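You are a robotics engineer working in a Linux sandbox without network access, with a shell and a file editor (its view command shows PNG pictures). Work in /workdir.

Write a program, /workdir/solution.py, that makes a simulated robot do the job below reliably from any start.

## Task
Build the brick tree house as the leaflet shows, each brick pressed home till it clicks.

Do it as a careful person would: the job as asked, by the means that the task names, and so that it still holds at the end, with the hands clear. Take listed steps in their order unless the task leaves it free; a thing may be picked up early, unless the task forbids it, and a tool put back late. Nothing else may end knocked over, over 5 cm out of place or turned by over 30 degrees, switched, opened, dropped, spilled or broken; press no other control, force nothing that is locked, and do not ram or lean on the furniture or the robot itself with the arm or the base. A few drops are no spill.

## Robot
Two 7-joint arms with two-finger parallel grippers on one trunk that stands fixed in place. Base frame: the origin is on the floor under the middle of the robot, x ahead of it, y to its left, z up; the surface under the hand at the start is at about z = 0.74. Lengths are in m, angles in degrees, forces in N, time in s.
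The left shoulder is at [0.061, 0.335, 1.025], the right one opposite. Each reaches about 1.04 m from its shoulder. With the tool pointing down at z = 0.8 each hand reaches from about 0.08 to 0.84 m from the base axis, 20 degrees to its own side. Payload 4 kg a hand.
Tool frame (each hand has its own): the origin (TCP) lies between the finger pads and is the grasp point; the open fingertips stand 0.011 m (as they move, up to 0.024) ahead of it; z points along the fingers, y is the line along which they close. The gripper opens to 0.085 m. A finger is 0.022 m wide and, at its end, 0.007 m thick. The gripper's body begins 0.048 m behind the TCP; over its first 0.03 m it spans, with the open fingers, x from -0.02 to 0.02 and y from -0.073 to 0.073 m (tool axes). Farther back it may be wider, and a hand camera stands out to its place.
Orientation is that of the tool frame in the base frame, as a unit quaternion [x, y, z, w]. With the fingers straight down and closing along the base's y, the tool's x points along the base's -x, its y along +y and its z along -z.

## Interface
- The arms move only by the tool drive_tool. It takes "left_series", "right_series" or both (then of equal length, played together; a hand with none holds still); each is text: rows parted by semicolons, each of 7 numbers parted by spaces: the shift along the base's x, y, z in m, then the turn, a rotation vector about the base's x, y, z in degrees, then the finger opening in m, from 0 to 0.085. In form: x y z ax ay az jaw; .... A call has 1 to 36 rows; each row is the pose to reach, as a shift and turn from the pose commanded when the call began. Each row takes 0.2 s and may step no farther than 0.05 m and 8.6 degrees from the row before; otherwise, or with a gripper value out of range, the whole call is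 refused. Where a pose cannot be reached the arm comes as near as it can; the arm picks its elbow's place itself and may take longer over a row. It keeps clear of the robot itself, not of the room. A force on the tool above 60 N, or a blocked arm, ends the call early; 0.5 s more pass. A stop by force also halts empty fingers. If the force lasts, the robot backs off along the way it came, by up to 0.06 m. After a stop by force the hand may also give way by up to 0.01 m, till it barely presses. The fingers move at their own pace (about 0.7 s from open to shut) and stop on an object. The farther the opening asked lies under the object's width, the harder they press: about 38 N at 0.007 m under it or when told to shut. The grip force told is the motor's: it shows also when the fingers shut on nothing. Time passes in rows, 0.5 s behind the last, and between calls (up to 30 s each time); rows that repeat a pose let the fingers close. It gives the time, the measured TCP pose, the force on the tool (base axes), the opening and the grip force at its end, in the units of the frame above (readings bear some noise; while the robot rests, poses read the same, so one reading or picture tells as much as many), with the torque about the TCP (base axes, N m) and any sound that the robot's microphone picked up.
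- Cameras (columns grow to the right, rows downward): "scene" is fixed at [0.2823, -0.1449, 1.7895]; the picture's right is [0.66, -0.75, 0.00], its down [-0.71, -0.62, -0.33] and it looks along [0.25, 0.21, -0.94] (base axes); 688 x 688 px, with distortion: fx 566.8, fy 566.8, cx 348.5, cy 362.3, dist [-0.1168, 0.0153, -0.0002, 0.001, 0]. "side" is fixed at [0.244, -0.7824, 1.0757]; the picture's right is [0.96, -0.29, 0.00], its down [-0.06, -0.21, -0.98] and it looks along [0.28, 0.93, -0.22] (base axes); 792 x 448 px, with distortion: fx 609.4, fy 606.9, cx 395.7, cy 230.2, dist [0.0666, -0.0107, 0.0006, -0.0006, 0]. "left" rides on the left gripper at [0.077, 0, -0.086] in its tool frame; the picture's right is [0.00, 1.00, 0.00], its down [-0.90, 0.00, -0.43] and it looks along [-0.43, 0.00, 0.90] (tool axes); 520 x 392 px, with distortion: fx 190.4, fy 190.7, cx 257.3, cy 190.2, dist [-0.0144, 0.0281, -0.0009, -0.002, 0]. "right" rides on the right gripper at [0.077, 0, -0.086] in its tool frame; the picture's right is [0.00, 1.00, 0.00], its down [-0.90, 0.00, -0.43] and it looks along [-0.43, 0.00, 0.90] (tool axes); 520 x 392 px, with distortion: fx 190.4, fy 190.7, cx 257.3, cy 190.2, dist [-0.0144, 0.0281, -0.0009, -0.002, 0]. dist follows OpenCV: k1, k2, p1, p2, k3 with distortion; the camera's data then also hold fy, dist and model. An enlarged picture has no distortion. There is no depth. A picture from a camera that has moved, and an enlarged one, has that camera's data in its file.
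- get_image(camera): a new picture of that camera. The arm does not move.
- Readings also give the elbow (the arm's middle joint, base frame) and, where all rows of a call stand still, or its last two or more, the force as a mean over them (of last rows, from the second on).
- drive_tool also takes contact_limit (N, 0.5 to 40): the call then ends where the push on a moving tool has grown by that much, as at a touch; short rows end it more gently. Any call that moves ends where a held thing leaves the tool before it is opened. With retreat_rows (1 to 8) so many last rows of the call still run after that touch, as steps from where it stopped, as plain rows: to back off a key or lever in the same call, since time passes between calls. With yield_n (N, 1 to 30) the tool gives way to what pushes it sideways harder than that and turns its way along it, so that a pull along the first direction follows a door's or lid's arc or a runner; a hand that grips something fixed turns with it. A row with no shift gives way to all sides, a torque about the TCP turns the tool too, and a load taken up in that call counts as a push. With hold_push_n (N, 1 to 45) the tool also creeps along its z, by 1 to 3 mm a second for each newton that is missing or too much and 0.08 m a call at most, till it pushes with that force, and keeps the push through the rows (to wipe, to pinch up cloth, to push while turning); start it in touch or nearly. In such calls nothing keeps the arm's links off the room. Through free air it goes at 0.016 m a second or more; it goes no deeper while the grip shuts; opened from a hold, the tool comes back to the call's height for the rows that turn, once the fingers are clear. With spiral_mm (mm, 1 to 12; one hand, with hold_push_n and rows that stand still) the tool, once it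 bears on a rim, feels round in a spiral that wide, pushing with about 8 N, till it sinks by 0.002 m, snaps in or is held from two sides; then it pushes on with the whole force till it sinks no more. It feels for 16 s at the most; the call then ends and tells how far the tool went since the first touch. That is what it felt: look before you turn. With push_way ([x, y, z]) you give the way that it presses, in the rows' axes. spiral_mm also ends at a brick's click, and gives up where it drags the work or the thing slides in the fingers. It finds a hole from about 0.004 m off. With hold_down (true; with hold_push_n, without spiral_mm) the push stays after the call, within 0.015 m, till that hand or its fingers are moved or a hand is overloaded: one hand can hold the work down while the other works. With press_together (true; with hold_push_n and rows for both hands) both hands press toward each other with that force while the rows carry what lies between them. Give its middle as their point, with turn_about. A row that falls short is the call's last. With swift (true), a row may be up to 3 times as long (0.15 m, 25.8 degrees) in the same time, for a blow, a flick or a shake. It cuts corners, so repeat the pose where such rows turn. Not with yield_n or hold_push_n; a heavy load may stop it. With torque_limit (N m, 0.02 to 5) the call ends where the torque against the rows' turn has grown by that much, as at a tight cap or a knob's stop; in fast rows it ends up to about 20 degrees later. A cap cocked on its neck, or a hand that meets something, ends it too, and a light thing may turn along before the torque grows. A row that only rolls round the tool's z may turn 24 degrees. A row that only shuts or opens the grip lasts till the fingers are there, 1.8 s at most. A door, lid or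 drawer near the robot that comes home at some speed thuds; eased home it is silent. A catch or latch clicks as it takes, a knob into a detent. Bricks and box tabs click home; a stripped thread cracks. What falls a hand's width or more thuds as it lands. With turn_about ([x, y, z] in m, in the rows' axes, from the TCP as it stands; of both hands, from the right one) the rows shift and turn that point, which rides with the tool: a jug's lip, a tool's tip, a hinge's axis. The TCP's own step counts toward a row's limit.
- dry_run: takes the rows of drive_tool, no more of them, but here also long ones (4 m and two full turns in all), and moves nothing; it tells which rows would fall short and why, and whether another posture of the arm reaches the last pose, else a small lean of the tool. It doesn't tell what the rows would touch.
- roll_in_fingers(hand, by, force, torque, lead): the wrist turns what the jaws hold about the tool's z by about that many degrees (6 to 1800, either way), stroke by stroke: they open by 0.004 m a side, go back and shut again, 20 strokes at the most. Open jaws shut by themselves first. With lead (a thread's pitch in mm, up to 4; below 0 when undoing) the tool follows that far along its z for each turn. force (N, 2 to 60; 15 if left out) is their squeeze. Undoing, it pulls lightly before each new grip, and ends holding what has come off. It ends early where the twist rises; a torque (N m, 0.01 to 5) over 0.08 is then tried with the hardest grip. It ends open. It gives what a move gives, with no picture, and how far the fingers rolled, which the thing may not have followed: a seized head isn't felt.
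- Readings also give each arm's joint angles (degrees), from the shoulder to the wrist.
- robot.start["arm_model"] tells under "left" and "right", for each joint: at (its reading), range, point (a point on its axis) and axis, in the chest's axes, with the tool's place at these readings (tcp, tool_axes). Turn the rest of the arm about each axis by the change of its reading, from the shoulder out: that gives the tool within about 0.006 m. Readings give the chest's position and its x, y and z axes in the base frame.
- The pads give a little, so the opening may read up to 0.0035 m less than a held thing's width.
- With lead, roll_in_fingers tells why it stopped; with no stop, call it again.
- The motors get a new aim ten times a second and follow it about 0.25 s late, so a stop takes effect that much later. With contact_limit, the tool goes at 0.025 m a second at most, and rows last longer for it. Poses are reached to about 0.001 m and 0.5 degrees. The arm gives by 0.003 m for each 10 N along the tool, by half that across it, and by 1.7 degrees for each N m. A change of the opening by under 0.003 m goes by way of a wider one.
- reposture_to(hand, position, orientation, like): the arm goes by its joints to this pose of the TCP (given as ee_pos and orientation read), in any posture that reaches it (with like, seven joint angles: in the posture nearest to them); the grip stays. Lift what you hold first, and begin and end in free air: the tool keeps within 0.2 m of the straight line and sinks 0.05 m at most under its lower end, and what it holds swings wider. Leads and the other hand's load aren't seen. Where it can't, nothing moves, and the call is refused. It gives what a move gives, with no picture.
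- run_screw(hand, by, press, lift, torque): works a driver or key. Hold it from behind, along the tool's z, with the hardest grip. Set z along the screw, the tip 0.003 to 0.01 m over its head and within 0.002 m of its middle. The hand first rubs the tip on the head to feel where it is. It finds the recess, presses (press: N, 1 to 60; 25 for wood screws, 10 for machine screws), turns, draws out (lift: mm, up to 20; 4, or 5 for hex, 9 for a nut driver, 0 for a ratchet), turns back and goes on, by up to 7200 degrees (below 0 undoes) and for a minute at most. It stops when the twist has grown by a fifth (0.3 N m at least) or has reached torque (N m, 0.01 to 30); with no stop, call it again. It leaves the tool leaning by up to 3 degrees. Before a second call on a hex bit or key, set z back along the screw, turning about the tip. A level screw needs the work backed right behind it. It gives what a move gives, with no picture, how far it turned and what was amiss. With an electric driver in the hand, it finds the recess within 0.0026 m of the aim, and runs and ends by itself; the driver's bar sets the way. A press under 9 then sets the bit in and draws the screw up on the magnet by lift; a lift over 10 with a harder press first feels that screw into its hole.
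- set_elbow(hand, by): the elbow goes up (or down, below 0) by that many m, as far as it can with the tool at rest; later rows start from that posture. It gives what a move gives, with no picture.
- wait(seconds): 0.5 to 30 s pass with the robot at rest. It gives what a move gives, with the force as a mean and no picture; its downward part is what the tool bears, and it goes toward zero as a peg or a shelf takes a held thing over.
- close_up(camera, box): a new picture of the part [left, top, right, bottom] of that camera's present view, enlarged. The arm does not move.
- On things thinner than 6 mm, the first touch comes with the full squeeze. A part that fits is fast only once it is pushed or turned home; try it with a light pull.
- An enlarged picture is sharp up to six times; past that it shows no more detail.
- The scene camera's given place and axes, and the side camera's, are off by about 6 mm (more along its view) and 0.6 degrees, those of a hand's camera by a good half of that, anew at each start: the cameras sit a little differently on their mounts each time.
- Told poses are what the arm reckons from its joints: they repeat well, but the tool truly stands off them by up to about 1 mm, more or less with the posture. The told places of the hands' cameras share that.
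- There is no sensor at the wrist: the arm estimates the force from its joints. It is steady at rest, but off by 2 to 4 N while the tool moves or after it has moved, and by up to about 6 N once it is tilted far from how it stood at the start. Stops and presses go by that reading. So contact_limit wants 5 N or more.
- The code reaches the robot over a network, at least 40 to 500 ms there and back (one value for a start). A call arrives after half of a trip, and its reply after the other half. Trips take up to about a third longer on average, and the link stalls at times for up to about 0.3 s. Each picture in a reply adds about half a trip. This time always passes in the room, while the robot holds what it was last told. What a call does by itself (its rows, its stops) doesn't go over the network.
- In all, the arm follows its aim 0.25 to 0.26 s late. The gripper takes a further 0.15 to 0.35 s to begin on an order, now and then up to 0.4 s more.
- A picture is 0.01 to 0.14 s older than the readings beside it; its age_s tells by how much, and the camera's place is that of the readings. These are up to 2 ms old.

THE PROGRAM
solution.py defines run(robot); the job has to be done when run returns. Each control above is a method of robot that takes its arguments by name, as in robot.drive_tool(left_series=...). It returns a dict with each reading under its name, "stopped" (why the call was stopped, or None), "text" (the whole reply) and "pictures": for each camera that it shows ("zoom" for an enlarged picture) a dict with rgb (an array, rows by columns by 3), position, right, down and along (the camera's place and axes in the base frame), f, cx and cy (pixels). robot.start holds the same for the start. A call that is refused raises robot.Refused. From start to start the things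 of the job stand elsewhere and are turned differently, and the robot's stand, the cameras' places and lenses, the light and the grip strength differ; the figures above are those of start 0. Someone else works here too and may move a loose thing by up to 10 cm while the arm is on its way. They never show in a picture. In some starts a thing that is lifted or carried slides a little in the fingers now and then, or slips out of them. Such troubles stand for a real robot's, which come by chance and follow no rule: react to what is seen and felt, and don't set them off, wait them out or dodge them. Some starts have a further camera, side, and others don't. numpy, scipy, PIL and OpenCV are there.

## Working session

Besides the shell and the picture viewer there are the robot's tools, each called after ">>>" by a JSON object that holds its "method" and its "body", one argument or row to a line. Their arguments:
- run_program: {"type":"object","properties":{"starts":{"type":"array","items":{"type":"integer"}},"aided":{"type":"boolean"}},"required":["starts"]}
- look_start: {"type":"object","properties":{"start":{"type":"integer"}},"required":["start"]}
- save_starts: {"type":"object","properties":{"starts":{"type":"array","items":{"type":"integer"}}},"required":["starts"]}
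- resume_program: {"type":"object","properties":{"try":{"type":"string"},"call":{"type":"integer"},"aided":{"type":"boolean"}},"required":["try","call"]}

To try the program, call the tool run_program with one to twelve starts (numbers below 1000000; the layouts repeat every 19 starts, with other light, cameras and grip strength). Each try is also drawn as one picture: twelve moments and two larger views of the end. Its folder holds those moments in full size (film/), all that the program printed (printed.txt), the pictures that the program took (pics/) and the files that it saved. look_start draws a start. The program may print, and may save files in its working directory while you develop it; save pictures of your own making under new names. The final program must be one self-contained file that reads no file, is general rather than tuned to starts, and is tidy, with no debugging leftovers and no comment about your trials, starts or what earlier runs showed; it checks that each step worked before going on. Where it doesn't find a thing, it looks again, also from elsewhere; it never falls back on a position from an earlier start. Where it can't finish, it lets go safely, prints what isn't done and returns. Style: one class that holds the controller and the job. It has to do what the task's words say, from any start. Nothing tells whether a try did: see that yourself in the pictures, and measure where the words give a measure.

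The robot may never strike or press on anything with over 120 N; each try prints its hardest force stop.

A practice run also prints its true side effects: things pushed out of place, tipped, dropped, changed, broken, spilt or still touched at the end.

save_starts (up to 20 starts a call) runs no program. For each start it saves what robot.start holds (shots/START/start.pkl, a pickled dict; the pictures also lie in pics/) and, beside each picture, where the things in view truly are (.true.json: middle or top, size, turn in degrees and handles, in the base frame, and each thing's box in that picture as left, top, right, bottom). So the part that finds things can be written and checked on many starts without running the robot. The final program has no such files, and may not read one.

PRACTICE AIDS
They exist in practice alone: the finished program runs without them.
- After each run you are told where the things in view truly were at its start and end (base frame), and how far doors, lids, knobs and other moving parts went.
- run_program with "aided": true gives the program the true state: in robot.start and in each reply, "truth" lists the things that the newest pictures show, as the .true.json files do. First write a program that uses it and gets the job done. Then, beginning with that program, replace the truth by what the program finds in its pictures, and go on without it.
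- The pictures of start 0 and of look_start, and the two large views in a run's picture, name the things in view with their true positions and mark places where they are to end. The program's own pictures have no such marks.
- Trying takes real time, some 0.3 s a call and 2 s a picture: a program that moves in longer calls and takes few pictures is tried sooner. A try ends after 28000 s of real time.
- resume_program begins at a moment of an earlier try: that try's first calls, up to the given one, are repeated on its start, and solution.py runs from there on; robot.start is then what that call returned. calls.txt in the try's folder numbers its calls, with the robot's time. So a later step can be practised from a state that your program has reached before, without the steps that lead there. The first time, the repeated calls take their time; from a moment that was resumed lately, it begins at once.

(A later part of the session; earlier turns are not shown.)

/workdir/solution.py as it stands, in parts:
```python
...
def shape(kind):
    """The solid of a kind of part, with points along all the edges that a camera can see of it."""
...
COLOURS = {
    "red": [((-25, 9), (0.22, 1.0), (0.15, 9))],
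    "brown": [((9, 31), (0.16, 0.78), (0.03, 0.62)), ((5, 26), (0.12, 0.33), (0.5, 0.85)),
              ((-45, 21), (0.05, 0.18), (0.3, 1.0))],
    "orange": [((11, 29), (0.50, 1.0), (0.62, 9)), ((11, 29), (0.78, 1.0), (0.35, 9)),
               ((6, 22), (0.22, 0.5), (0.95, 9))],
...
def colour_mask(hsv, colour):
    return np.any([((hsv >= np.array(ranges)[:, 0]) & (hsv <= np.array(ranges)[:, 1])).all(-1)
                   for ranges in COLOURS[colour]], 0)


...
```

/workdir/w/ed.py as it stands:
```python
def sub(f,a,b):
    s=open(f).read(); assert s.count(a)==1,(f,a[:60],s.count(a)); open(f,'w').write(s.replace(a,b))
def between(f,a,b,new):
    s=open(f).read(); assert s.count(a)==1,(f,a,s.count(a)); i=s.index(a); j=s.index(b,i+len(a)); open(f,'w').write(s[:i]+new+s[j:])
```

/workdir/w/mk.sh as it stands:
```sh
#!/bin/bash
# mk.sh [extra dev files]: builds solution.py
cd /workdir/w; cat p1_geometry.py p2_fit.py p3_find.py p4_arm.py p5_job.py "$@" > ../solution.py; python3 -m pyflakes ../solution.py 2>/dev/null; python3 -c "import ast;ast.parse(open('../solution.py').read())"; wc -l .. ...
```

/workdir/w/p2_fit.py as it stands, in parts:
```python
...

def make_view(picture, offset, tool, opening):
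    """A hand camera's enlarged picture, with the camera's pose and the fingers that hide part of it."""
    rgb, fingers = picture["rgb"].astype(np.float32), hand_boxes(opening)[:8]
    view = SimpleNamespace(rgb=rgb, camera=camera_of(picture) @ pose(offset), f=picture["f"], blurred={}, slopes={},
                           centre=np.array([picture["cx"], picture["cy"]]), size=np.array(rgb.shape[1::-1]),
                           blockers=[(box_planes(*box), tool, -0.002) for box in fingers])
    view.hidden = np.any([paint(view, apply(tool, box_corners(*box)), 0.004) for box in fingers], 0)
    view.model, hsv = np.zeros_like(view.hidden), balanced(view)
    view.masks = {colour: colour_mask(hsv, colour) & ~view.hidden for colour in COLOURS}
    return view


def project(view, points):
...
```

```bash
cd /workdir/w; sed -n 25,85p p3_find.py; nproc; timeout 200 python3 t22.py 0 | head -40
```

```text
    """The mask of the outline round some points, grown by so many m."""
    mask = np.zeros(view.size[::-1], np.uint8)
    hull = cv2.convexHull((project(view, points).clip(-4000, 4000) * 16).astype(np.int32))
    cv2.fillConvexPoly(mask, hull, 1, shift=4)
    if grow:
        width = max(1, round(2 * abs(grow) * pixels_per_metre(view, np.mean(points, 0))))
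        cv2.polylines(mask, [hull], True, int(grow > 0), width, shift=4)
    return mask > 0


def balanced(view):
    """Hue, saturation and brightness, measured against the pale table top in the picture."""
    rgb = cv2.GaussianBlur(view.rgb, (0, 0), 0.8) + 1
    sample = rgb[::4, ::4][~view.hidden[::4, ::4]]
    ground = np.median(sample[sample.sum(1) >= np.percentile(sample.sum(1), 60)], 0)
    share = sample / ground
    pale = sample[(share.min(1) > 0.75 * share.max(1)) & (share.max(1) > 0.55) & (sample.max(1) < 250)]
    ground = np.median(pale, 0) if len(pale) > 100 else ground
    hsv = cv2.cvtColor((rgb / ground * (1, 0.97, 0.88)).astype(np.float32), cv2.COLOR_RGB2HSV)
    hsv[..., 0] = (hsv[..., 0] + 60) % 360 - 60
    return hsv


def colour_mask(hsv, colour):
    return np.any([((hsv >= np.array(ranges)[:, 0]) & (hsv <= np.array(ranges)[:, 1])).all(-1)
                   for ranges in COLOURS[colour]], 0)


def find_board(views):
    """The pose of the building board, which is a little yellower than the table round it."""
    cell = 0.002
    axes = np.arange(0.30, 1.05, cell), np.arange(-0.65, 0.90, cell)
    grid = np.stack(np.meshgrid(*axes, [BOARD], indexing="ij"), -1)[:, :, 0]
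    steps = np.zeros((2,) + grid.shape[:2], np.float32)
    for view in views:
        rgb = cv2.GaussianBlur(view.rgb, (0, 0), 1) + 4
        pale = (rgb.min(2) > 0.55 * rgb.max(2)) & (rgb.mean(2) > 70) & ~view.hidden
        tint = np.where(pale, np.log(rgb[..., :2].mean(2) / rgb[..., 2]), np.nan).astype(np.float32)
        tint = cv2.remap(tint, project(view, grid).astype(np.float32), None, cv2.INTER_LINEAR, borderValue=np.nan)
        for axis in (0, 1):
            step = sum(np.roll(tint, -k, axis) - np.roll(tint, k, axis) for k in (1, 2, 3)) / 3
            steps[axis] += np.where(np.abs(step) < 0.25, step.clip(-0.1, 0.1), 0)
    found = []
    for yaw in np.arange(-12, 12.1, 0.5):
        turn = pose((0, 0, BOARD), (0, 0, yaw))
        cells = (apply(turn, grid)[..., :2] - grid[0, 0, :2]) / cell
        middle, strength = np.zeros(3), 0.0
        for axis, half in enumerate(np.round(BOARD_HALF / cell).astype(int)):
            step = cv2.remap(steps[axis], cells[..., ::-1].astype(np.float32), None, cv2.INTER_LINEAR).sum(1 - axis)
            gain = 2 * step[:-2 * half] - step[2 * half:]
            middle[axis], strength = axes[axis][gain.argmax()] + BOARD_HALF[axis], strength + gain.max()
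        found.append((strength, turn @ pose(middle)))
    return max(found, key=lambda entry: entry[0])


@lru_cache(None)
def resting_turns(kind):
    """The ways a part may lie, in families: upright, upside down, on a side or end, and propped either way up."""
    solid = shape(kind)
    step = min(11.25, 0.25 / solid.half[0])

2
040_start139904 {'survey': (122, 155), 'find_plate': (95, 95), 'inspect': (90, 130), 'align': (44, 79), 'engage': (42, 61), 'look_at_place': (52, 90), 'take_stock': (119, 119)}
     28 brown 2x2 level 42.0 g1 0.79/0.78 (0.4) g2 0.85/0.84 (0.4) g3 0.87/0.86 (0.4) g4 0.88/0.87 (0.4)
040_start211379 {'survey': (151, 167), 'find_plate': (142, 146), 'inspect': (86, 133), 'align': (45, 80), 'engage': (33, 74), 'look_at_place': (78, 136), 'take_stock': (166, 166)}
     19 brown 2x2 level 33.0 g1 0.68/0.68 (0.2) g2 0.77/0.76 (0.2) g3 0.80/0.79 (0.2) g4 0.81/0.81 (0.2)
040_start329981 {'survey': (168, 187), 'take_stock': (134, 148), 'find_plate': (136, 136), 'inspect': (82, 129), 'align': (46, 84), 'engage': (37, 85), 'look_at_place': (60, 125)}
     24 brown 2x2 level 37.0 g1 0.79/0.79 (0.3) g2 0.86/0.85 (0.2) g3 0.88/0.87 (0.2) g4 0.89/0.88 (0.2)
040_start567564 {'survey': (124, 142), 'find_plate': (124, 126), 'inspect': (77, 116), 'take_stock': (133, 139), 'align': (39, 59), 'engage': (29, 52), 'look_at_place': (53, 78)}
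     20 brown 2x2 level 29.0 g1 0.72/0.69 (0.4) g2 0.79/0.77 (0.3) g3 0.80/0.80 (0.3) g4 0.82/0.81 (0.3)
040_start671653 {'survey': (134, 158), 'find_plate': (136, 136), 'inspect': (91, 123), 'align': (45, 84), 'engage': (40, 80), 'look_at_place': (55, 101), 'take_stock': (158, 158)}
     17 brown 2x2 level 40.0 g1 0.69/0.68 (0.3) g2 0.77/0.76 (0.3) g3 0.79/0.78 (0.3) g4 0.80/0.79 (0.3)
040_start726295 {'survey': (122, 128), 'find_plate': (89, 104), 'inspect': (85, 113), 'align': (45, 64), 'engage': (41, 57), 'look_at_place': (59, 105), 'take_stock': (111, 125)}
     18 brown 2x2 level 41.0 g1 0.76/0.75 (0.2) g2 0.83/0.82 (0.2) g3 0.85/0.85 (0.3) g4 0.86/0.86 (0.3)
042_start19164 {'survey': (155, 165), 'take_stock': (98, 98), 'find_plate': (88, 118), 'inspect': (113, 136), 'align': (49, 78), 'engage': (40, 63), 'look_at_place': (64, 104)}
     34 brown 2x2 level 40.0 g1 0.73/0.72 (0.8) g2 0.79/0.78 (0.8) g3 0.81/0.80 (0.8) g4 0.82/0.82 (0.8)
042_start490837 {'survey': (119, 129), 'find_plate': (99, 100), 'inspect': (65, 93), 'align': (34, 57), 'engage': (26, 52), 'look_at_place': (44, 90)}
     18 brown 2x2 level 26.0 g1 0.65/0.64 (0.6) g2 0.76/0.76 (0.7) g3 0.81/0.80 (0.6) g4 0.83/0.81 (0.6)
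```

```bash
cd /workdir/w; python3 - <<'E'
from ed import *
sub('p2_fit.py','''    view.masks = {colour: colour_mask(hsv, colour) & ~view.hidden for colour in COLOURS}
    return view
''','''    view.masks = {colour: colour_mask(hsv, colour) & ~view.hidden for colour in COLOURS}
    view.rgb = brightened(rgb)
    return view
''')
sub('p2_fit.py','''def make_view(picture''','''def brightened(rgb):
    """A picture whose middle is very dark, made bright enough for its edges to count."""
    rows, columns = (slice(size // 4, 3 * size // 4) for size in rgb.shape[:2])
    level = np.median(rgb[rows, columns].max(2))
    return rgb * np.float32(40 / np.clip(level, 10, 40))


def make_view(picture''')
E
./mk.sh; diff final_v1.txt ../solution.py; python3 -c "
import sys; sys.path.insert(0,'/workdir')
import solution as s, numpy as np
for v in (0,5,20,39,100):
    r=s.brightened(np.full((40,60,3),v,np.float32)); print(v,r.dtype,r[0,0])
"; rm -rf /workdir/__pycache__
```

```text
1892 ../solution.py
257a258,264
> def brightened(rgb):
>     """A picture whose middle is very dark, made bright enough for its edges to count."""
>     rows, columns = (slice(size // 4, 3 * size // 4) for size in rgb.shape[:2])
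>     level = np.median(rgb[rows, columns].max(2))
>     return rgb * np.float32(40 / np.clip(level, 10, 40))
> 
> 
266a274
>     view.rgb = brightened(rgb)
0 float32 [0. 0. 0.]
5 float32 [20. 20. 20.]
20 float32 [40. 40. 40.]
39 float32 [40.000004 40.000004 40.000004]
100 float32 [100. 100. 100.]
```

>>> {"method": "run_program", "body": {
  "starts": [466435,426168,821351,227063,23083,673741,131669,739147,646437,324800,908280,512080]
}}

```text
start 466435: the program ran to its end; ended at 747 s after 488 calls; force stops 0; side effects: none; picture: runs/043_start466435/film.png
truly, at the start (base frame, m): green base plate middle [0.516, 0.204, 0.756], turned -34.0 degrees; brown two-by-two brick middle [0.521, 0.353, 0.763], turned -30.0 degrees; brown two-by-two brick middle [0.532, 0.598, 0.763], turned 23.0 degrees; brown two-by-two brick middle [0.764, 0.219, 0.763], turned -107.0 degrees; brown two-by-two brick middle [0.513, 0.534, 0.763], turned 150.0 degrees; orange two-by-eight building plate middle [0.601, -0.16, 0.756], turned -113.0 degrees; red two-by-four brick middle [0.672, 0.152, 0.763], turned 113.0 degrees; brown two-by-two brick middle [0.768, 0.516, 0.763], turned -67.0 degrees; yellow two-by-two brick middle [0.708, 0.34, 0.763], turned 111.0 degrees; red two-by-two brick middle [0.483, 0.041, 0.763], turned -163.0 degrees; brown two-by-two brick middle [0.769, 0.665, 0.763], turned 9.0 degrees; blue two-by-two sloped brick middle [0.532, 0.67, 0.763], turned 2.0 degrees; blue two-by-two sloped brick middle [0.662, 0.013, 0.763], turned 138.0 degrees; green two-by-six brick middle [0.616, 0.614, 0.763], turned -55.0 degrees; light green two-by-four brick middle [0.797, -0.09, 0.763], turned 89.0 degrees; green two-by-two brick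 middle [0.69, -0.185, 0.763], turned -74.0 degrees
truly, at the end (base frame, m): green base plate middle [0.59, 0.199, 0.756], turned -34.0 degrees; brown two-by-two brick middle [0.63, 0.172, 0.769], turned -34.0 degrees; brown two-by-two brick middle [0.63, 0.172, 0.788], turned -34.0 degrees; brown two-by-two brick middle [0.55, 0.226, 0.788], turned -124.0 degrees; brown two-by-two brick middle [0.55, 0.226, 0.769], turned 56.0 degrees; orange two-by-eight building plate middle [0.59, 0.199, 0.801], turned -34.0 degrees; red two-by-four brick middle [0.617, 0.181, 0.814], turned 146.0 degrees; brown two-by-two brick middle [0.55, 0.226, 0.814], turned -124.0 degrees; yellow two-by-two brick middle [0.63, 0.172, 0.833], turned 56.0 degrees; red two-by-two brick middle [0.603, 0.19, 0.833], turned -124.0 degrees; brown two-by-two brick middle [0.551, 0.226, 0.833], turned -34.0 degrees; blue two-by-two sloped brick middle [0.63, 0.172, 0.853], turned -34.0 degrees; blue two-by-two sloped brick middle [0.603, 0.19, 0.852], turned 146.0 degrees; green two-by-six brick middle [0.551, 0.226, 0.852], turned -34.0 degrees; light green two-by-four brick middle [0.551, 0.226, 0.872], turned 146.0 degrees; green two-by-two brick middle [0.551, 0.226, 0.891], turned -124.0 degrees
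The tree house is built, and every part has clicked home.

start 426168: the program ran to its end; ended at 775 s after 450 calls; force stops 0; side effects: none; picture: runs/043_start426168/film.png
truly, at the start (base frame, m): green base plate middle [0.713, 0.066, 0.756], turned 14.0 degrees; brown two-by-two brick middle [0.689, 0.329, 0.763], turned -119.0 degrees; brown two-by-two brick middle [0.771, 0.47, 0.763], turned 153.0 degrees; brown two-by-two brick middle [0.663, -0.312, 0.763], turned -129.0 degrees; brown two-by-two brick middle [0.687, 0.435, 0.763], turned -48.0 degrees; orange two-by-eight building plate middle [0.805, -0.066, 0.756], turned 18.0 degrees; red two-by-four brick middle [0.651, -0.171, 0.763], turned -88.0 degrees; brown two-by-two brick middle [0.525, 0.195, 0.763], turned -95.0 degrees; yellow two-by-two brick middle [0.711, 0.172, 0.763], turned -169.0 degrees; red two-by-two brick middle [0.471, 0.049, 0.758], turned -140.0 degrees; brown two-by-two brick middle [0.531, 0.064, 0.763], turned 117.0 degrees; blue two-by-two sloped brick middle [0.773, 0.253, 0.763], turned -12.0 degrees; blue two-by-two sloped brick middle [0.464, -0.116, 0.757], turned -114.0 degrees; green two-by-six brick middle [0.513, 0.387, 0.763], turned 1.0 degrees; light green two-by-four brick middle [0.728, -0.2, 0.763], turned 29.0 degrees; green two-by-two brick middle [0.504, -0.185, 0.763], turned 27.0 degrees
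truly, at the end (base frame, m): green base plate middle [0.579, -0.029, 0.756], turned 14.0 degrees; brown two-by-two brick middle [0.532, -0.04, 0.769], turned -76.0 degrees; brown two-by-two brick middle [0.625, -0.018, 0.833], turned 104.0 degrees; brown two-by-two brick middle [0.626, -0.018, 0.788], turned -166.0 degrees; brown two-by-two brick middle [0.532, -0.04, 0.788], turned -76.0 degrees; orange two-by-eight building plate middle [0.579, -0.029, 0.801], turned 14.0 degrees; red two-by-four brick middle [0.548, -0.037, 0.814], turned -166.0 degrees; brown two-by-two brick middle [0.626, -0.018, 0.769], turned -76.0 degrees; yellow two-by-two brick middle [0.532, -0.04, 0.833], turned -166.0 degrees; red two-by-two brick middle [0.563, -0.033, 0.833], turned 104.0 degrees; brown two-by-two brick middle [0.626, -0.018, 0.814], turned 104.0 degrees; blue two-by-two sloped brick middle [0.532, -0.04, 0.852], turned -166.0 degrees; blue two-by-two sloped brick middle [0.564, -0.033, 0.852], turned 14.0 degrees; green two-by-six brick middle [0.625, -0.018, 0.852], turned 14.0 degrees; light green two-by-four brick middle [0.625, -0.018, 0.872], turned 14.0 degrees; green two-by-two brick middle [0.625, -0.018, 0.891], turned 14.0 degrees
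The tree house is built, and every part has clicked home.

start 821351: the program ran to its end; ended at 829 s after 561 calls; force stops 0; side effects: none; picture: runs/043_start821351/film.png
truly, at the start (base frame, m): green base plate middle [0.593, 0.019, 0.756], turned -95.0 degrees; brown two-by-two brick middle [0.615, 0.409, 0.763], turned -118.0 degrees; brown two-by-two brick middle [0.521, 0.395, 0.763], turned 26.0 degrees; brown two-by-two brick middle [0.683, -0.064, 0.763], turned -110.0 degrees; brown two-by-two brick middle [0.784, 0.284, 0.763], turned 0.0 degrees; orange two-by-eight building plate middle [0.746, 0.138, 0.756], turned 82.0 degrees; red two-by-four brick middle [0.758, -0.038, 0.763], turned -17.0 degrees; brown two-by-two brick middle [0.826, 0.34, 0.763], turned -21.0 degrees; yellow two-by-two brick middle [0.527, 0.175, 0.763], turned -106.0 degrees; red two-by-two brick middle [0.462, -0.192, 0.752], turned -148.0 degrees; brown two-by-two brick middle [0.462, 0.322, 0.752], turned 13.0 degrees; blue two-by-two sloped brick middle [0.597, 0.162, 0.763], turned -147.0 degrees; blue two-by-two sloped brick middle [0.467, 0.022, 0.757], turned -90.0 degrees; green two-by-six brick middle [0.741, 0.029, 0.763], turned -10.0 degrees; light green two-by-four brick middle [0.569, -0.19, 0.763], turned -140.0 degrees; green two-by-two brick middle [0.491, -0.055, 0.763], turned 63.0 degrees
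truly, at the end (base frame, m): green base plate middle [0.592, 0.016, 0.756], turned -96.0 degrees; brown two-by-two brick middle [0.587, -0.032, 0.769], turned 174.0 degrees; brown two-by-two brick middle [0.597, 0.063, 0.769], turned -96.0 degrees; brown two-by-two brick middle [0.597, 0.063, 0.788], turned -6.0 degrees; brown two-by-two brick middle [0.597, 0.063, 0.814], turned -95.0 degrees; orange two-by-eight building plate middle [0.592, 0.016, 0.801], turned 84.0 degrees; red two-by-four brick middle [0.589, -0.016, 0.814], turned 84.0 degrees; brown two-by-two brick middle [0.597, 0.063, 0.833], turned -95.0 degrees; yellow two-by-two brick middle [0.588, -0.032, 0.833], turned 174.0 degrees; red two-by-two brick middle [0.591, 0.0, 0.833], turned 174.0 degrees; brown two-by-two brick middle [0.587, -0.032, 0.788], turned -96.0 degrees; blue two-by-two sloped brick middle [0.588, -0.032, 0.852], turned -95.0 degrees; blue two-by-two sloped brick middle [0.591, 0.0, 0.852], turned 85.0 degrees; green two-by-six brick middle [0.597, 0.063, 0.852], turned -96.0 degrees; light green two-by-four brick middle [0.597, 0.063, 0.872], turned -96.0 degrees; green two-by-two brick middle [0.597, 0.063, 0.891], turned -6.0 degrees
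Trying again: the light green 2x4 is not between the fingers.
The tree house is built, and every part has clicked home.

start 227063: the program ran to its end; ended at 622 s after 456 calls; force stops 0; side effects: none; picture: runs/043_start227063/film.png
truly, at the start (base frame, m): green base plate middle [0.616, 0.091, 0.756], turned 91.0 degrees; brown two-by-two brick middle [0.478, 0.363, 0.763], turned -149.0 degrees; brown two-by-two brick middle [0.55, 0.508, 0.763], turned 167.0 degrees; brown two-by-two brick middle [0.522, -0.025, 0.763], turned -175.0 degrees; brown two-by-two brick middle [0.632, 0.431, 0.763], turned 67.0 degrees; orange two-by-eight building plate middle [0.787, -0.293, 0.756], turned -39.0 degrees; red two-by-four brick middle [0.61, -0.098, 0.763], turned 86.0 degrees; brown two-by-two brick middle [0.707, 0.183, 0.763], turned -35.0 degrees; yellow two-by-two brick middle [0.505, 0.207, 0.763], turned -141.0 degrees; red two-by-two brick middle [0.755, -0.103, 0.763], turned -65.0 degrees; brown two-by-two brick middle [0.464, 0.279, 0.758], turned -175.0 degrees; blue two-by-two sloped brick middle [0.791, 0.472, 0.763], turned 33.0 degrees; blue two-by-two sloped brick middle [0.469, -0.03, 0.757], turned 3.0 degrees; green two-by-six brick middle [0.57, 0.277, 0.763], turned -5.0 degrees; light green two-by-four brick middle [0.634, -0.228, 0.763], turned -63.0 degrees; green two-by-two brick middle [0.741, 0.08, 0.763], turned -62.0 degrees
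truly, at the end (base frame, m): green base plate middle [0.616, 0.088, 0.756], turned 91.0 degrees; brown two-by-two brick middle [0.615, 0.136, 0.769], turned -179.0 degrees; brown two-by-two brick middle [0.616, 0.136, 0.814], turned 1.0 degrees; brown two-by-two brick middle [0.617, 0.04, 0.788], turned 91.0 degrees; brown two-by-two brick middle [0.617, 0.04, 0.769], turned 1.0 degrees; orange two-by-eight building plate middle [0.616, 0.088, 0.801], turned 91.0 degrees; red two-by-four brick middle [0.617, 0.056, 0.814], turned 91.0 degrees; brown two-by-two brick middle [0.615, 0.136, 0.788], turned -90.0 degrees; yellow two-by-two brick middle [0.617, 0.04, 0.833], turned -179.0 degrees; red two-by-two brick middle [0.617, 0.072, 0.833], turned 1.0 degrees; brown two-by-two brick middle [0.616, 0.136, 0.833], turned 91.0 degrees; blue two-by-two sloped brick middle [0.617, 0.04, 0.852], turned -89.0 degrees; blue two-by-two sloped brick middle [0.617, 0.072, 0.852], turned 91.0 degrees; green two-by-six brick middle [0.616, 0.136, 0.852], turned -89.0 degrees; light green two-by-four brick middle [0.616, 0.136, 0.872], turned -89.0 degrees; green two-by-two brick middle [0.616, 0.136, 0.891], turned -89.0 degrees
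Trying again: the light green 2x4 is not between the fingers.
The tree house is built, and every part has clicked home.

start 23083: the program ran to its end; ended at 741 s after 446 calls; force stops 0; side effects: none; picture: runs/043_start23083/film.png
truly, at the start (base frame, m): green base plate middle [0.713, 0.066, 0.756], turned 14.0 degrees; brown two-by-two brick middle [0.689, 0.329, 0.763], turned -119.0 degrees; brown two-by-two brick middle [0.771, 0.47, 0.763], turned 153.0 degrees; brown two-by-two brick middle [0.663, -0.312, 0.763], turned -129.0 degrees; brown two-by-two brick middle [0.687, 0.435, 0.763], turned -48.0 degrees; orange two-by-eight building plate middle [0.805, -0.066, 0.756], turned 18.0 degrees; red two-by-four brick middle [0.651, -0.171, 0.763], turned -88.0 degrees; brown two-by-two brick middle [0.525, 0.195, 0.763], turned -95.0 degrees; yellow two-by-two brick middle [0.711, 0.172, 0.763], turned -169.0 degrees; red two-by-two brick middle [0.471, 0.049, 0.758], turned -140.0 degrees; brown two-by-two brick middle [0.531, 0.064, 0.763], turned 117.0 degrees; blue two-by-two sloped brick middle [0.773, 0.253, 0.763], turned -12.0 degrees; blue two-by-two sloped brick middle [0.464, -0.116, 0.757], turned -114.0 degrees; green two-by-six brick middle [0.513, 0.387, 0.763], turned 1.0 degrees; light green two-by-four brick middle [0.728, -0.2, 0.763], turned 29.0 degrees; green two-by-two brick middle [0.504, -0.185, 0.763], turned 27.0 degrees
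truly, at the end (base frame, m): green base plate middle [0.583, -0.033, 0.756], turned 14.0 degrees; brown two-by-two brick middle [0.63, -0.021, 0.769], turned -76.0 degrees; brown two-by-two brick middle [0.63, -0.022, 0.833], turned 104.0 degrees; brown two-by-two brick middle [0.63, -0.022, 0.814], turned -166.0 degrees; brown two-by-two brick middle [0.537, -0.044, 0.788], turned -77.0 degrees; orange two-by-eight building plate middle [0.583, -0.033, 0.801], turned 14.0 degrees; red two-by-four brick middle [0.552, -0.04, 0.814], turned -166.0 degrees; brown two-by-two brick middle [0.537, -0.044, 0.769], turned -76.0 degrees; yellow two-by-two brick middle [0.537, -0.044, 0.833], turned -166.0 degrees; red two-by-two brick middle [0.568, -0.037, 0.833], turned 104.0 degrees; brown two-by-two brick middle [0.63, -0.021, 0.788], turned 104.0 degrees; blue two-by-two sloped brick middle [0.537, -0.045, 0.852], turned -166.0 degrees; blue two-by-two sloped brick middle [0.568, -0.037, 0.852], turned 14.0 degrees; green two-by-six brick middle [0.63, -0.022, 0.852], turned 14.0 degrees; light green two-by-four brick middle [0.63, -0.022, 0.872], turned 14.0 degrees; green two-by-two brick middle [0.63, -0.022, 0.891], turned 14.0 degrees
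The tree house is built, and every part has clicked home.

start 673741: the program ran to its end; ended at 874 s after 518 calls; force stops 0; side effects: none; picture: runs/043_start673741/film.png
truly, at the start (base frame, m): green base plate middle [0.54, 0.252, 0.756], turned 4.0 degrees; brown two-by-two brick middle [0.733, 0.566, 0.763], turned -52.0 degrees; brown two-by-two brick middle [0.748, 0.258, 0.763], turned -56.0 degrees; brown two-by-two brick middle [0.704, -0.243, 0.763], turned -16.0 degrees; brown two-by-two brick middle [0.829, 0.206, 0.763], turned 75.0 degrees; orange two-by-eight building plate middle [0.617, -0.264, 0.756], turned -97.0 degrees; red two-by-four brick middle [0.477, -0.036, 0.761], turned -50.0 degrees; brown two-by-two brick middle [0.461, 0.115, 0.752], turned 5.0 degrees; yellow two-by-two brick middle [0.713, 0.353, 0.763], turned -13.0 degrees; red two-by-two brick middle [0.765, -0.064, 0.763], turned 96.0 degrees; brown two-by-two brick middle [0.566, 0.54, 0.763], turned -101.0 degrees; blue two-by-two sloped brick middle [0.493, 0.369, 0.763], turned -120.0 degrees; blue two-by-two sloped brick middle [0.684, -0.16, 0.763], turned 161.0 degrees; green two-by-six brick middle [0.734, 0.088, 0.763], turned -34.0 degrees; light green two-by-four brick middle [0.542, 0.098, 0.763], turned 126.0 degrees; green two-by-two brick middle [0.617, 0.027, 0.763], turned -28.0 degrees
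truly, at the end (base frame, m): green base plate middle [0.582, 0.251, 0.756], turned 5.0 degrees; brown two-by-two brick middle [0.629, 0.255, 0.788], turned -85.0 degrees; brown two-by-two brick middle [0.534, 0.247, 0.788], turned 5.0 degrees; brown two-by-two brick middle [0.629, 0.255, 0.833], turned 95.0 degrees; brown two-by-two brick middle [0.629, 0.255, 0.814], turned 95.0 degrees; orange two-by-eight building plate middle [0.582, 0.251, 0.801], turned 5.0 degrees; red two-by-four brick middle [0.55, 0.248, 0.814], turned 5.0 degrees; brown two-by-two brick middle [0.629, 0.255, 0.769], turned 5.0 degrees; yellow two-by-two brick middle [0.534, 0.247, 0.833], turned 5.0 degrees; red two-by-two brick middle [0.566, 0.249, 0.833], turned -175.0 degrees; brown two-by-two brick middle [0.534, 0.247, 0.769], turned 95.0 degrees; blue two-by-two sloped brick middle [0.534, 0.247, 0.852], turned -175.0 degrees; blue two-by-two sloped brick middle [0.566, 0.249, 0.852], turned 5.0 degrees; green two-by-six brick middle [0.629, 0.255, 0.852], turned 5.0 degrees; light green two-by-four brick middle [0.629, 0.255, 0.872], turned -175.0 degrees; green two-by-two brick middle [0.629, 0.255, 0.891], turned 5.0 degrees
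The tree house is built, and every part has clicked home.

start 131669: the program ran to its end; ended at 632 s after 478 calls; force stops 0; side effects: none; picture: runs/043_start131669/film.png
truly, at the start (base frame, m): green base plate middle [0.707, 0.233, 0.756], turned 6.0 degrees; brown two-by-two brick middle [0.499, 0.383, 0.763], turned -157.0 degrees; brown two-by-two brick middle [0.487, 0.183, 0.763], turned -40.0 degrees; brown two-by-two brick middle [0.524, -0.186, 0.763], turned 43.0 degrees; brown two-by-two brick middle [0.68, 0.338, 0.763], turned 154.0 degrees; orange two-by-eight building plate middle [0.624, -0.259, 0.756], turned -166.0 degrees; red two-by-four brick middle [0.476, 0.005, 0.763], turned 51.0 degrees; brown two-by-two brick middle [0.741, 0.562, 0.763], turned -177.0 degrees; yellow two-by-two brick middle [0.545, 0.442, 0.763], turned -95.0 degrees; red two-by-two brick middle [0.74, 0.13, 0.763], turned 15.0 degrees; brown two-by-two brick middle [0.669, 0.541, 0.763], turned 48.0 degrees; blue two-by-two sloped brick middle [0.641, 0.399, 0.763], turned 0.0 degrees; blue two-by-two sloped brick middle [0.458, 0.101, 0.757], turned 88.0 degrees; green two-by-six brick middle [0.533, 0.301, 0.763], turned 55.0 degrees; light green two-by-four brick middle [0.586, 0.089, 0.763], turned -92.0 degrees; green two-by-two brick middle [0.779, -0.13, 0.763], turned 130.0 degrees
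truly, at the end (base frame, m): green base plate middle [0.656, 0.23, 0.756], turned 7.0 degrees; brown two-by-two brick middle [0.704, 0.236, 0.788], turned -173.0 degrees; brown two-by-two brick middle [0.608, 0.224, 0.769], turned 7.0 degrees; brown two-by-two brick middle [0.703, 0.236, 0.814], turned 97.0 degrees; brown two-by-two brick middle [0.608, 0.224, 0.788], turned -173.0 degrees; orange two-by-eight building plate middle [0.656, 0.23, 0.801], turned -173.0 degrees; red two-by-four brick middle [0.624, 0.226, 0.814], turned -173.0 degrees; brown two-by-two brick middle [0.703, 0.236, 0.833], turned 97.0 degrees; yellow two-by-two brick middle [0.608, 0.225, 0.833], turned -83.0 degrees; red two-by-two brick middle [0.64, 0.228, 0.833], turned 7.0 degrees; brown two-by-two brick middle [0.704, 0.236, 0.769], turned 7.0 degrees; blue two-by-two sloped brick middle [0.608, 0.225, 0.852], turned -173.0 degrees; blue two-by-two sloped brick middle [0.64, 0.228, 0.853], turned 7.0 degrees; green two-by-six brick middle [0.703, 0.236, 0.852], turned 7.0 degrees; light green two-by-four brick middle [0.704, 0.236, 0.872], turned 7.0 degrees; green two-by-two brick middle [0.703, 0.236, 0.891], turned -173.0 degrees
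The tree house is built, and every part has clicked home.

start 739147: the program ran to its end; ended at 673 s after 503 calls; force stops 0; side effects: none; picture: runs/043_start739147/film.png
truly, at the start (base frame, m): green base plate middle [0.458, 0.05, 0.753], turned 80.0 degrees; brown two-by-two brick middle [0.74, 0.469, 0.763], turned 111.0 degrees; brown two-by-two brick middle [0.681, 0.293, 0.763], turned -106.0 degrees; brown two-by-two brick middle [0.463, -0.092, 0.752], turned 73.0 degrees; brown two-by-two brick middle [0.714, 0.091, 0.763], turned -60.0 degrees; orange two-by-eight building plate middle [0.785, -0.201, 0.756], turned 28.0 degrees; red two-by-four brick middle [0.719, 0.201, 0.763], turned 71.0 degrees; brown two-by-two brick middle [0.789, 0.179, 0.763], turned 78.0 degrees; yellow two-by-two brick middle [0.577, 0.243, 0.763], turned -80.0 degrees; red two-by-two brick middle [0.562, 0.044, 0.763], turned 90.0 degrees; brown two-by-two brick middle [0.487, 0.333, 0.763], turned -4.0 degrees; blue two-by-two sloped brick middle [0.803, 0.501, 0.763], turned -120.0 degrees; blue two-by-two sloped brick middle [0.628, -0.269, 0.763], turned 117.0 degrees; green two-by-six brick middle [0.645, 0.524, 0.763], turned -8.0 degrees; light green two-by-four brick middle [0.596, -0.02, 0.763], turned -87.0 degrees; green two-by-two brick middle [0.598, 0.13, 0.763], turned 62.0 degrees
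truly, at the end (base frame, m): green base plate middle [0.554, 0.014, 0.756], turned 91.0 degrees; brown two-by-two brick middle [0.555, -0.034, 0.788], turned 1.0 degrees; brown two-by-two brick middle [0.555, -0.034, 0.769], turned -179.0 degrees; brown two-by-two brick middle [0.553, 0.062, 0.814], turned 1.0 degrees; brown two-by-two brick middle [0.553, 0.062, 0.788], turned -89.0 degrees; orange two-by-eight building plate middle [0.554, 0.014, 0.801], turned 91.0 degrees; red two-by-four brick middle [0.554, -0.018, 0.814], turned 91.0 degrees; brown two-by-two brick middle [0.553, 0.062, 0.833], turned 1.0 degrees; yellow two-by-two brick middle [0.555, -0.034, 0.833], turned -179.0 degrees; red two-by-two brick middle [0.554, -0.002, 0.833], turned 91.0 degrees; brown two-by-two brick middle [0.553, 0.062, 0.769], turned -89.0 degrees; blue two-by-two sloped brick middle [0.554, -0.002, 0.852], turned 91.0 degrees; blue two-by-two sloped brick middle [0.555, -0.034, 0.852], turned -89.0 degrees; green two-by-six brick middle [0.553, 0.062, 0.852], turned -89.0 degrees; light green two-by-four brick middle [0.553, 0.062, 0.872], turned -89.0 degrees; green two-by-two brick middle [0.553, 0.061, 0.891], turned 1.0 degrees
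The tree house is built, and every part has clicked home.

start 646437: the program ran to its end; ended at 817 s after 483 calls; force stops 0; side effects: none; picture: runs/043_start646437/film.png
truly, at the start (base frame, m): green base plate middle [0.593, 0.019, 0.756], turned -95.0 degrees; brown two-by-two brick middle [0.615, 0.409, 0.763], turned -118.0 degrees; brown two-by-two brick middle [0.521, 0.395, 0.763], turned 26.0 degrees; brown two-by-two brick middle [0.683, -0.064, 0.763], turned -110.0 degrees; brown two-by-two brick middle [0.784, 0.284, 0.763], turned 0.0 degrees; orange two-by-eight building plate middle [0.746, 0.138, 0.756], turned 82.0 degrees; red two-by-four brick middle [0.758, -0.038, 0.763], turned -17.0 degrees; brown two-by-two brick middle [0.826, 0.34, 0.763], turned -21.0 degrees; yellow two-by-two brick middle [0.527, 0.175, 0.763], turned -106.0 degrees; red two-by-two brick middle [0.462, -0.192, 0.752], turned -148.0 degrees; brown two-by-two brick middle [0.462, 0.322, 0.752], turned 13.0 degrees; blue two-by-two sloped brick middle [0.597, 0.162, 0.763], turned -147.0 degrees; blue two-by-two sloped brick middle [0.467, 0.022, 0.757], turned -90.0 degrees; green two-by-six brick middle [0.741, 0.029, 0.763], turned -10.0 degrees; light green two-by-four brick middle [0.569, -0.19, 0.763], turned -140.0 degrees; green two-by-two brick middle [0.491, -0.055, 0.763], turned 63.0 degrees
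truly, at the end (base frame, m): green base plate middle [0.587, 0.021, 0.756], turned -95.0 degrees; brown two-by-two brick middle [0.591, 0.069, 0.769], turned 175.0 degrees; brown two-by-two brick middle [0.583, -0.027, 0.788], turned -95.0 degrees; brown two-by-two brick middle [0.583, -0.027, 0.769], turned -5.0 degrees; brown two-by-two brick middle [0.591, 0.069, 0.814], turned -95.0 degrees; orange two-by-eight building plate middle [0.587, 0.021, 0.801], turned 85.0 degrees; red two-by-four brick middle [0.585, -0.011, 0.814], turned 85.0 degrees; brown two-by-two brick middle [0.591, 0.069, 0.833], turned -95.0 degrees; yellow two-by-two brick middle [0.583, -0.027, 0.833], turned 175.0 degrees; red two-by-two brick middle [0.586, 0.005, 0.833], turned 175.0 degrees; brown two-by-two brick middle [0.591, 0.069, 0.788], turned -95.0 degrees; blue two-by-two sloped brick middle [0.583, -0.027, 0.852], turned -95.0 degrees; blue two-by-two sloped brick middle [0.586, 0.005, 0.852], turned 85.0 degrees; green two-by-six brick middle [0.591, 0.069, 0.852], turned -94.0 degrees; light green two-by-four brick middle [0.591, 0.069, 0.872], turned -94.0 degrees; green two-by-two brick middle [0.592, 0.069, 0.891], turned -4.0 degrees
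The tree house is built, and every part has clicked home.

start 324800: the program ran to its end; ended at 614 s after 464 calls; force stops 0; side effects: none; picture: runs/043_start324800/film.png
truly, at the start (base frame, m): green base plate middle [0.525, 0.088, 0.756], turned 5.0 degrees; brown two-by-two brick middle [0.787, 0.262, 0.763], turned 62.0 degrees; brown two-by-two brick middle [0.727, 0.429, 0.763], turned -7.0 degrees; brown two-by-two brick middle [0.772, -0.097, 0.763], turned 90.0 degrees; brown two-by-two brick middle [0.557, 0.525, 0.763], turned 94.0 degrees; orange two-by-eight building plate middle [0.755, 0.072, 0.756], turned 51.0 degrees; red two-by-four brick middle [0.489, -0.073, 0.763], turned 171.0 degrees; brown two-by-two brick middle [0.498, 0.302, 0.763], turned -82.0 degrees; yellow two-by-two brick middle [0.53, 0.201, 0.763], turned 123.0 degrees; red two-by-two brick middle [0.627, -0.072, 0.763], turned -13.0 degrees; brown two-by-two brick middle [0.73, 0.338, 0.763], turned 103.0 degrees; blue two-by-two sloped brick middle [0.785, 0.197, 0.763], turned -11.0 degrees; blue two-by-two sloped brick middle [0.697, -0.083, 0.763], turned 83.0 degrees; green two-by-six brick middle [0.678, 0.23, 0.763], turned -147.0 degrees; light green two-by-four brick middle [0.562, -0.176, 0.763], turned 126.0 degrees; green two-by-two brick middle [0.667, -0.018, 0.763], turned -39.0 degrees
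truly, at the end (base frame, m): green base plate middle [0.59, 0.091, 0.756], turned 4.0 degrees; brown two-by-two brick middle [0.638, 0.095, 0.814], turned 94.0 degrees; brown two-by-two brick middle [0.638, 0.095, 0.769], turned 4.0 degrees; brown two-by-two brick middle [0.638, 0.095, 0.833], turned 94.0 degrees; brown two-by-two brick middle [0.542, 0.088, 0.769], turned -86.0 degrees; orange two-by-eight building plate middle [0.59, 0.091, 0.801], turned 4.0 degrees; red two-by-four brick middle [0.558, 0.089, 0.814], turned -176.0 degrees; brown two-by-two brick middle [0.542, 0.088, 0.788], turned -86.0 degrees; yellow two-by-two brick middle [0.542, 0.088, 0.833], turned -176.0 degrees; red two-by-two brick middle [0.574, 0.09, 0.833], turned -86.0 degrees; brown two-by-two brick middle [0.638, 0.095, 0.788], turned 94.0 degrees; blue two-by-two sloped brick middle [0.574, 0.09, 0.852], turned 4.0 degrees; blue two-by-two sloped brick middle [0.542, 0.088, 0.853], turned -176.0 degrees; green two-by-six brick middle [0.638, 0.095, 0.852], turned -176.0 degrees; light green two-by-four brick middle [0.638, 0.095, 0.872], turned -176.0 degrees; green two-by-two brick middle [0.638, 0.094, 0.891], turned 4.0 degrees
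Trying again: the blue slope is not between the fingers.
The tree house is built, and every part has clicked home.

start 908280: the program ran to its end; ended at 641 s after 475 calls; force stops 0; side effects: none; picture: runs/043_start908280/film.png
truly, at the start (base frame, m): green base plate middle [0.516, 0.204, 0.756], turned -34.0 degrees; brown two-by-two brick middle [0.521, 0.353, 0.763], turned -30.0 degrees; brown two-by-two brick middle [0.532, 0.598, 0.763], turned 23.0 degrees; brown two-by-two brick middle [0.764, 0.218, 0.763], turned -107.0 degrees; brown two-by-two brick middle [0.513, 0.534, 0.763], turned 150.0 degrees; orange two-by-eight building plate middle [0.601, -0.161, 0.756], turned -113.0 degrees; red two-by-four brick middle [0.672, 0.151, 0.763], turned 113.0 degrees; brown two-by-two brick middle [0.768, 0.515, 0.763], turned -67.0 degrees; yellow two-by-two brick middle [0.708, 0.339, 0.763], turned 111.0 degrees; red two-by-two brick middle [0.483, 0.041, 0.763], turned -163.0 degrees; brown two-by-two brick middle [0.769, 0.664, 0.763], turned 9.0 degrees; blue two-by-two sloped brick middle [0.532, 0.67, 0.763], turned 2.0 degrees; blue two-by-two sloped brick middle [0.662, 0.012, 0.763], turned 138.0 degrees; green two-by-six brick middle [0.616, 0.613, 0.763], turned -55.0 degrees; light green two-by-four brick middle [0.797, -0.091, 0.763], turned 89.0 degrees; green two-by-two brick middle [0.69, -0.186, 0.763], turned -74.0 degrees
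truly, at the end (base frame, m): green base plate middle [0.584, 0.203, 0.756], turned -34.0 degrees; brown two-by-two brick middle [0.624, 0.175, 0.769], turned -34.0 degrees; brown two-by-two brick middle [0.624, 0.175, 0.788], turned -34.0 degrees; brown two-by-two brick middle [0.544, 0.23, 0.788], turned -124.0 degrees; brown two-by-two brick middle [0.544, 0.23, 0.769], turned 56.0 degrees; orange two-by-eight building plate middle [0.584, 0.203, 0.801], turned -34.0 degrees; red two-by-four brick middle [0.61, 0.184, 0.814], turned 146.0 degrees; brown two-by-two brick middle [0.544, 0.23, 0.814], turned -124.0 degrees; yellow two-by-two brick middle [0.624, 0.175, 0.833], turned 55.0 degrees; red two-by-two brick middle [0.597, 0.194, 0.833], turned -125.0 degrees; brown two-by-two brick middle [0.544, 0.23, 0.833], turned -34.0 degrees; blue two-by-two sloped brick middle [0.623, 0.175, 0.852], turned -35.0 degrees; blue two-by-two sloped brick middle [0.597, 0.194, 0.852], turned 145.0 degrees; green two-by-six brick middle [0.545, 0.23, 0.852], turned -34.0 degrees; light green two-by-four brick middle [0.545, 0.23, 0.872], turned 146.0 degrees; green two-by-two brick middle [0.544, 0.23, 0.891], turned -34.0 degrees
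The tree house is built, and every part has clicked home.

start 512080: the program ran to its end; ended at 748 s after 474 calls; force stops 0; side effects: none; picture: runs/043_start512080/film.png
truly, at the start (base frame, m): green base plate middle [0.723, 0.095, 0.756], turned 162.0 degrees; brown two-by-two brick middle [0.509, 0.059, 0.763], turned -15.0 degrees; brown two-by-two brick middle [0.55, 0.437, 0.763], turned -167.0 degrees; brown two-by-two brick middle [0.614, -0.037, 0.763], turned -175.0 degrees; brown two-by-two brick middle [0.569, 0.299, 0.763], turned 72.0 degrees; orange two-by-eight building plate middle [0.801, -0.14, 0.756], turned -134.0 degrees; red two-by-four brick middle [0.473, 0.206, 0.76], turned 33.0 degrees; brown two-by-two brick middle [0.702, 0.293, 0.763], turned 89.0 degrees; yellow two-by-two brick middle [0.58, 0.077, 0.763], turned -15.0 degrees; red two-by-two brick middle [0.634, -0.144, 0.763], turned 175.0 degrees; brown two-by-two brick middle [0.61, 0.453, 0.763], turned -51.0 degrees; blue two-by-two sloped brick middle [0.561, 0.188, 0.763], turned -21.0 degrees; blue two-by-two sloped brick middle [0.581, -0.229, 0.763], turned 61.0 degrees; green two-by-six brick middle [0.779, 0.479, 0.763], turned -1.0 degrees; light green two-by-four brick middle [0.494, -0.068, 0.763], turned 13.0 degrees; green two-by-two brick middle [0.51, -0.169, 0.763], turned 101.0 degrees
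truly, at the end (base frame, m): green base plate middle [0.619, 0.116, 0.756], turned 160.0 degrees; brown two-by-two brick middle [0.574, 0.132, 0.833], turned 70.0 degrees; brown two-by-two brick middle [0.664, 0.1, 0.788], turned 160.0 degrees; brown two-by-two brick middle [0.573, 0.132, 0.788], turned -110.0 degrees; brown two-by-two brick middle [0.573, 0.132, 0.769], turned 70.0 degrees; orange two-by-eight building plate middle [0.619, 0.116, 0.801], turned 160.0 degrees; red two-by-four brick middle [0.649, 0.106, 0.814], turned 160.0 degrees; brown two-by-two brick middle [0.664, 0.1, 0.769], turned 70.0 degrees; yellow two-by-two brick middle [0.664, 0.1, 0.833], turned -20.0 degrees; red two-by-two brick middle [0.634, 0.111, 0.833], turned 160.0 degrees; brown two-by-two brick middle [0.573, 0.132, 0.814], turned -20.0 degrees; blue two-by-two sloped brick middle [0.664, 0.1, 0.852], turned -19.0 degrees; blue two-by-two sloped brick middle [0.634, 0.111, 0.852], turned 160.0 degrees; green two-by-six brick middle [0.574, 0.133, 0.852], turned -20.0 degrees; light green two-by-four brick middle [0.574, 0.133, 0.872], turned -20.0 degrees; green two-by-two brick middle [0.574, 0.133, 0.891], turned 160.0 degrees
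The tree house is built, and every part has clicked home.
```

View /workdir/runs/043_start821351/film.png

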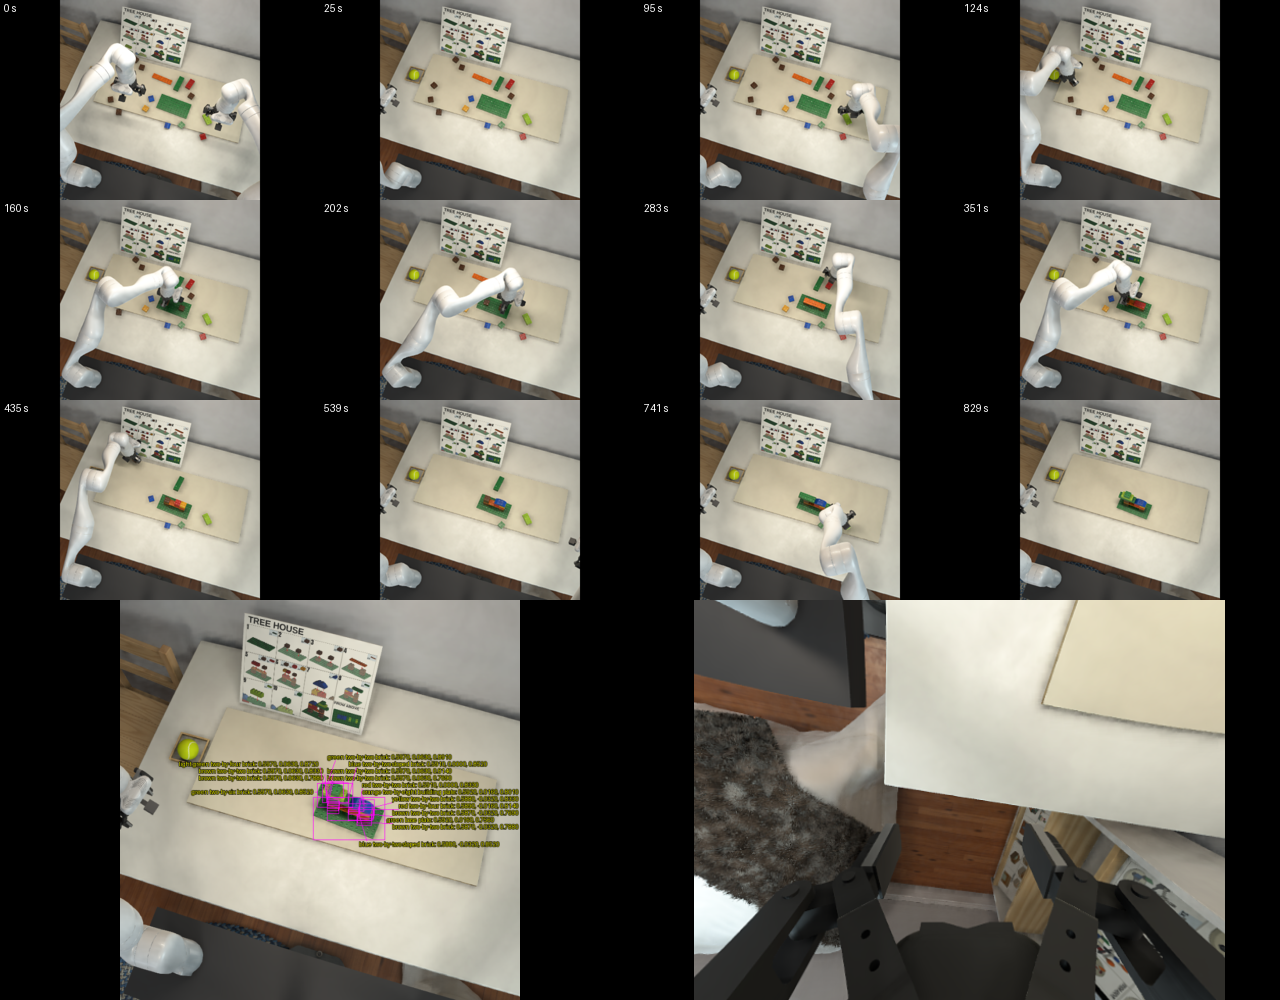

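```bash
cd /workdir; for s in 821351 227063 324800; do echo == $s; cat runs/043_start$s/printed.txt; grep -n -i "thud\|left the\|leaves\|slip\|fell" runs/043_start$s/calls.txt | cut -c1-260 | head; done; echo; grep -c -i "thud" runs/043_*/calls.txt; head -5 runs/043_start821351/calls.txt | cut -c1-300; grep -n "is not between the fingers" -B25 -A8 w/p5_job.py | head -90
```

```text
== 821351
Trying again: the light green 2x4 is not between the fingers.
The tree house is built, and every part has clicked home.
== 227063
Trying again: the light green 2x4 is not between the fingers.
The tree house is built, and every part has clicked home.
== 324800
Trying again: the blue slope is not between the fingers.
The tree house is built, and every part has clicked home.

runs/043_start131669/calls.txt:0
runs/043_start227063/calls.txt:0
runs/043_start23083/calls.txt:0
runs/043_start324800/calls.txt:0
runs/043_start426168/calls.txt:0
runs/043_start466435/calls.txt:0
runs/043_start512080/calls.txt:0
runs/043_start646437/calls.txt:0
runs/043_start673741/calls.txt:0
runs/043_start739147/calls.txt:0
runs/043_start821351/calls.txt:0
runs/043_start908280/calls.txt:0
1 1.3 s drive_tool
2 5.4 s reposture_to
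3 5.5 s dry_run
4 6.5 s drive_tool
5 7.3 s drive_tool
50-
51-    def note(self, readings):
52-        """Keep the readings of a move, and count the joints: a click makes one, a pop undoes one."""
53-        self.readings, heard = readings, readings.get("heard", "")
54-        self.joints += heard.count("click") - heard.count("pop")
55-
56-    def series(self, path):
57-        """Some poses of the working hand, as the argument of drive_tool or dry_run."""
58-        aim, turn, rows = self.aim[self.hand], np.zeros(3), []
59-        for tool in path:
60-            short = turn_of(tool @ inverse(aim))
61-            ways = np.array([short, short - 360 * unit(short)])
62-            turn = ways[np.linalg.norm(ways - turn, axis=1).argmin()]
63-            rows.append((*(tool - aim)[:3, 3], *turn, self.jaw[self.hand]))
64-        return {f"{self.hand}_series": ";".join(" ".join(f"{value:.5f}" for value in row) for row in rows)}
65-
66-    def drive(self, path, **options):
67-        """Send the working hand through some poses; gives the reason if it was stopped."""
68-        hand = self.hand
69-        for first in range(0, len(path), 22):
70-            rows = path[first:first + 22]
71-            self.note(self.robot.drive_tool(**self.series(rows), **options))
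72-            stopped = self.readings["stopped"]
73-            self.aim[hand] = self.tool(hand) if stopped else rows[-1]
74-            if self.held and abs(self.readings[f"{hand}_grip_width"] - self.held.width) > 0.004:
75:                raise RuntimeError(f"the {self.held.kind} is not between the fingers")
76-            if stopped:
77-                return stopped
78-        return None
79-
80-    def path_to(self, *goals, step=0.045):
81-        hand = self.hand
82-        return path_through(hand, [self.aim[hand], *goals], step, np.array(self.readings[f"{hand}_elbow"]))
83-
```

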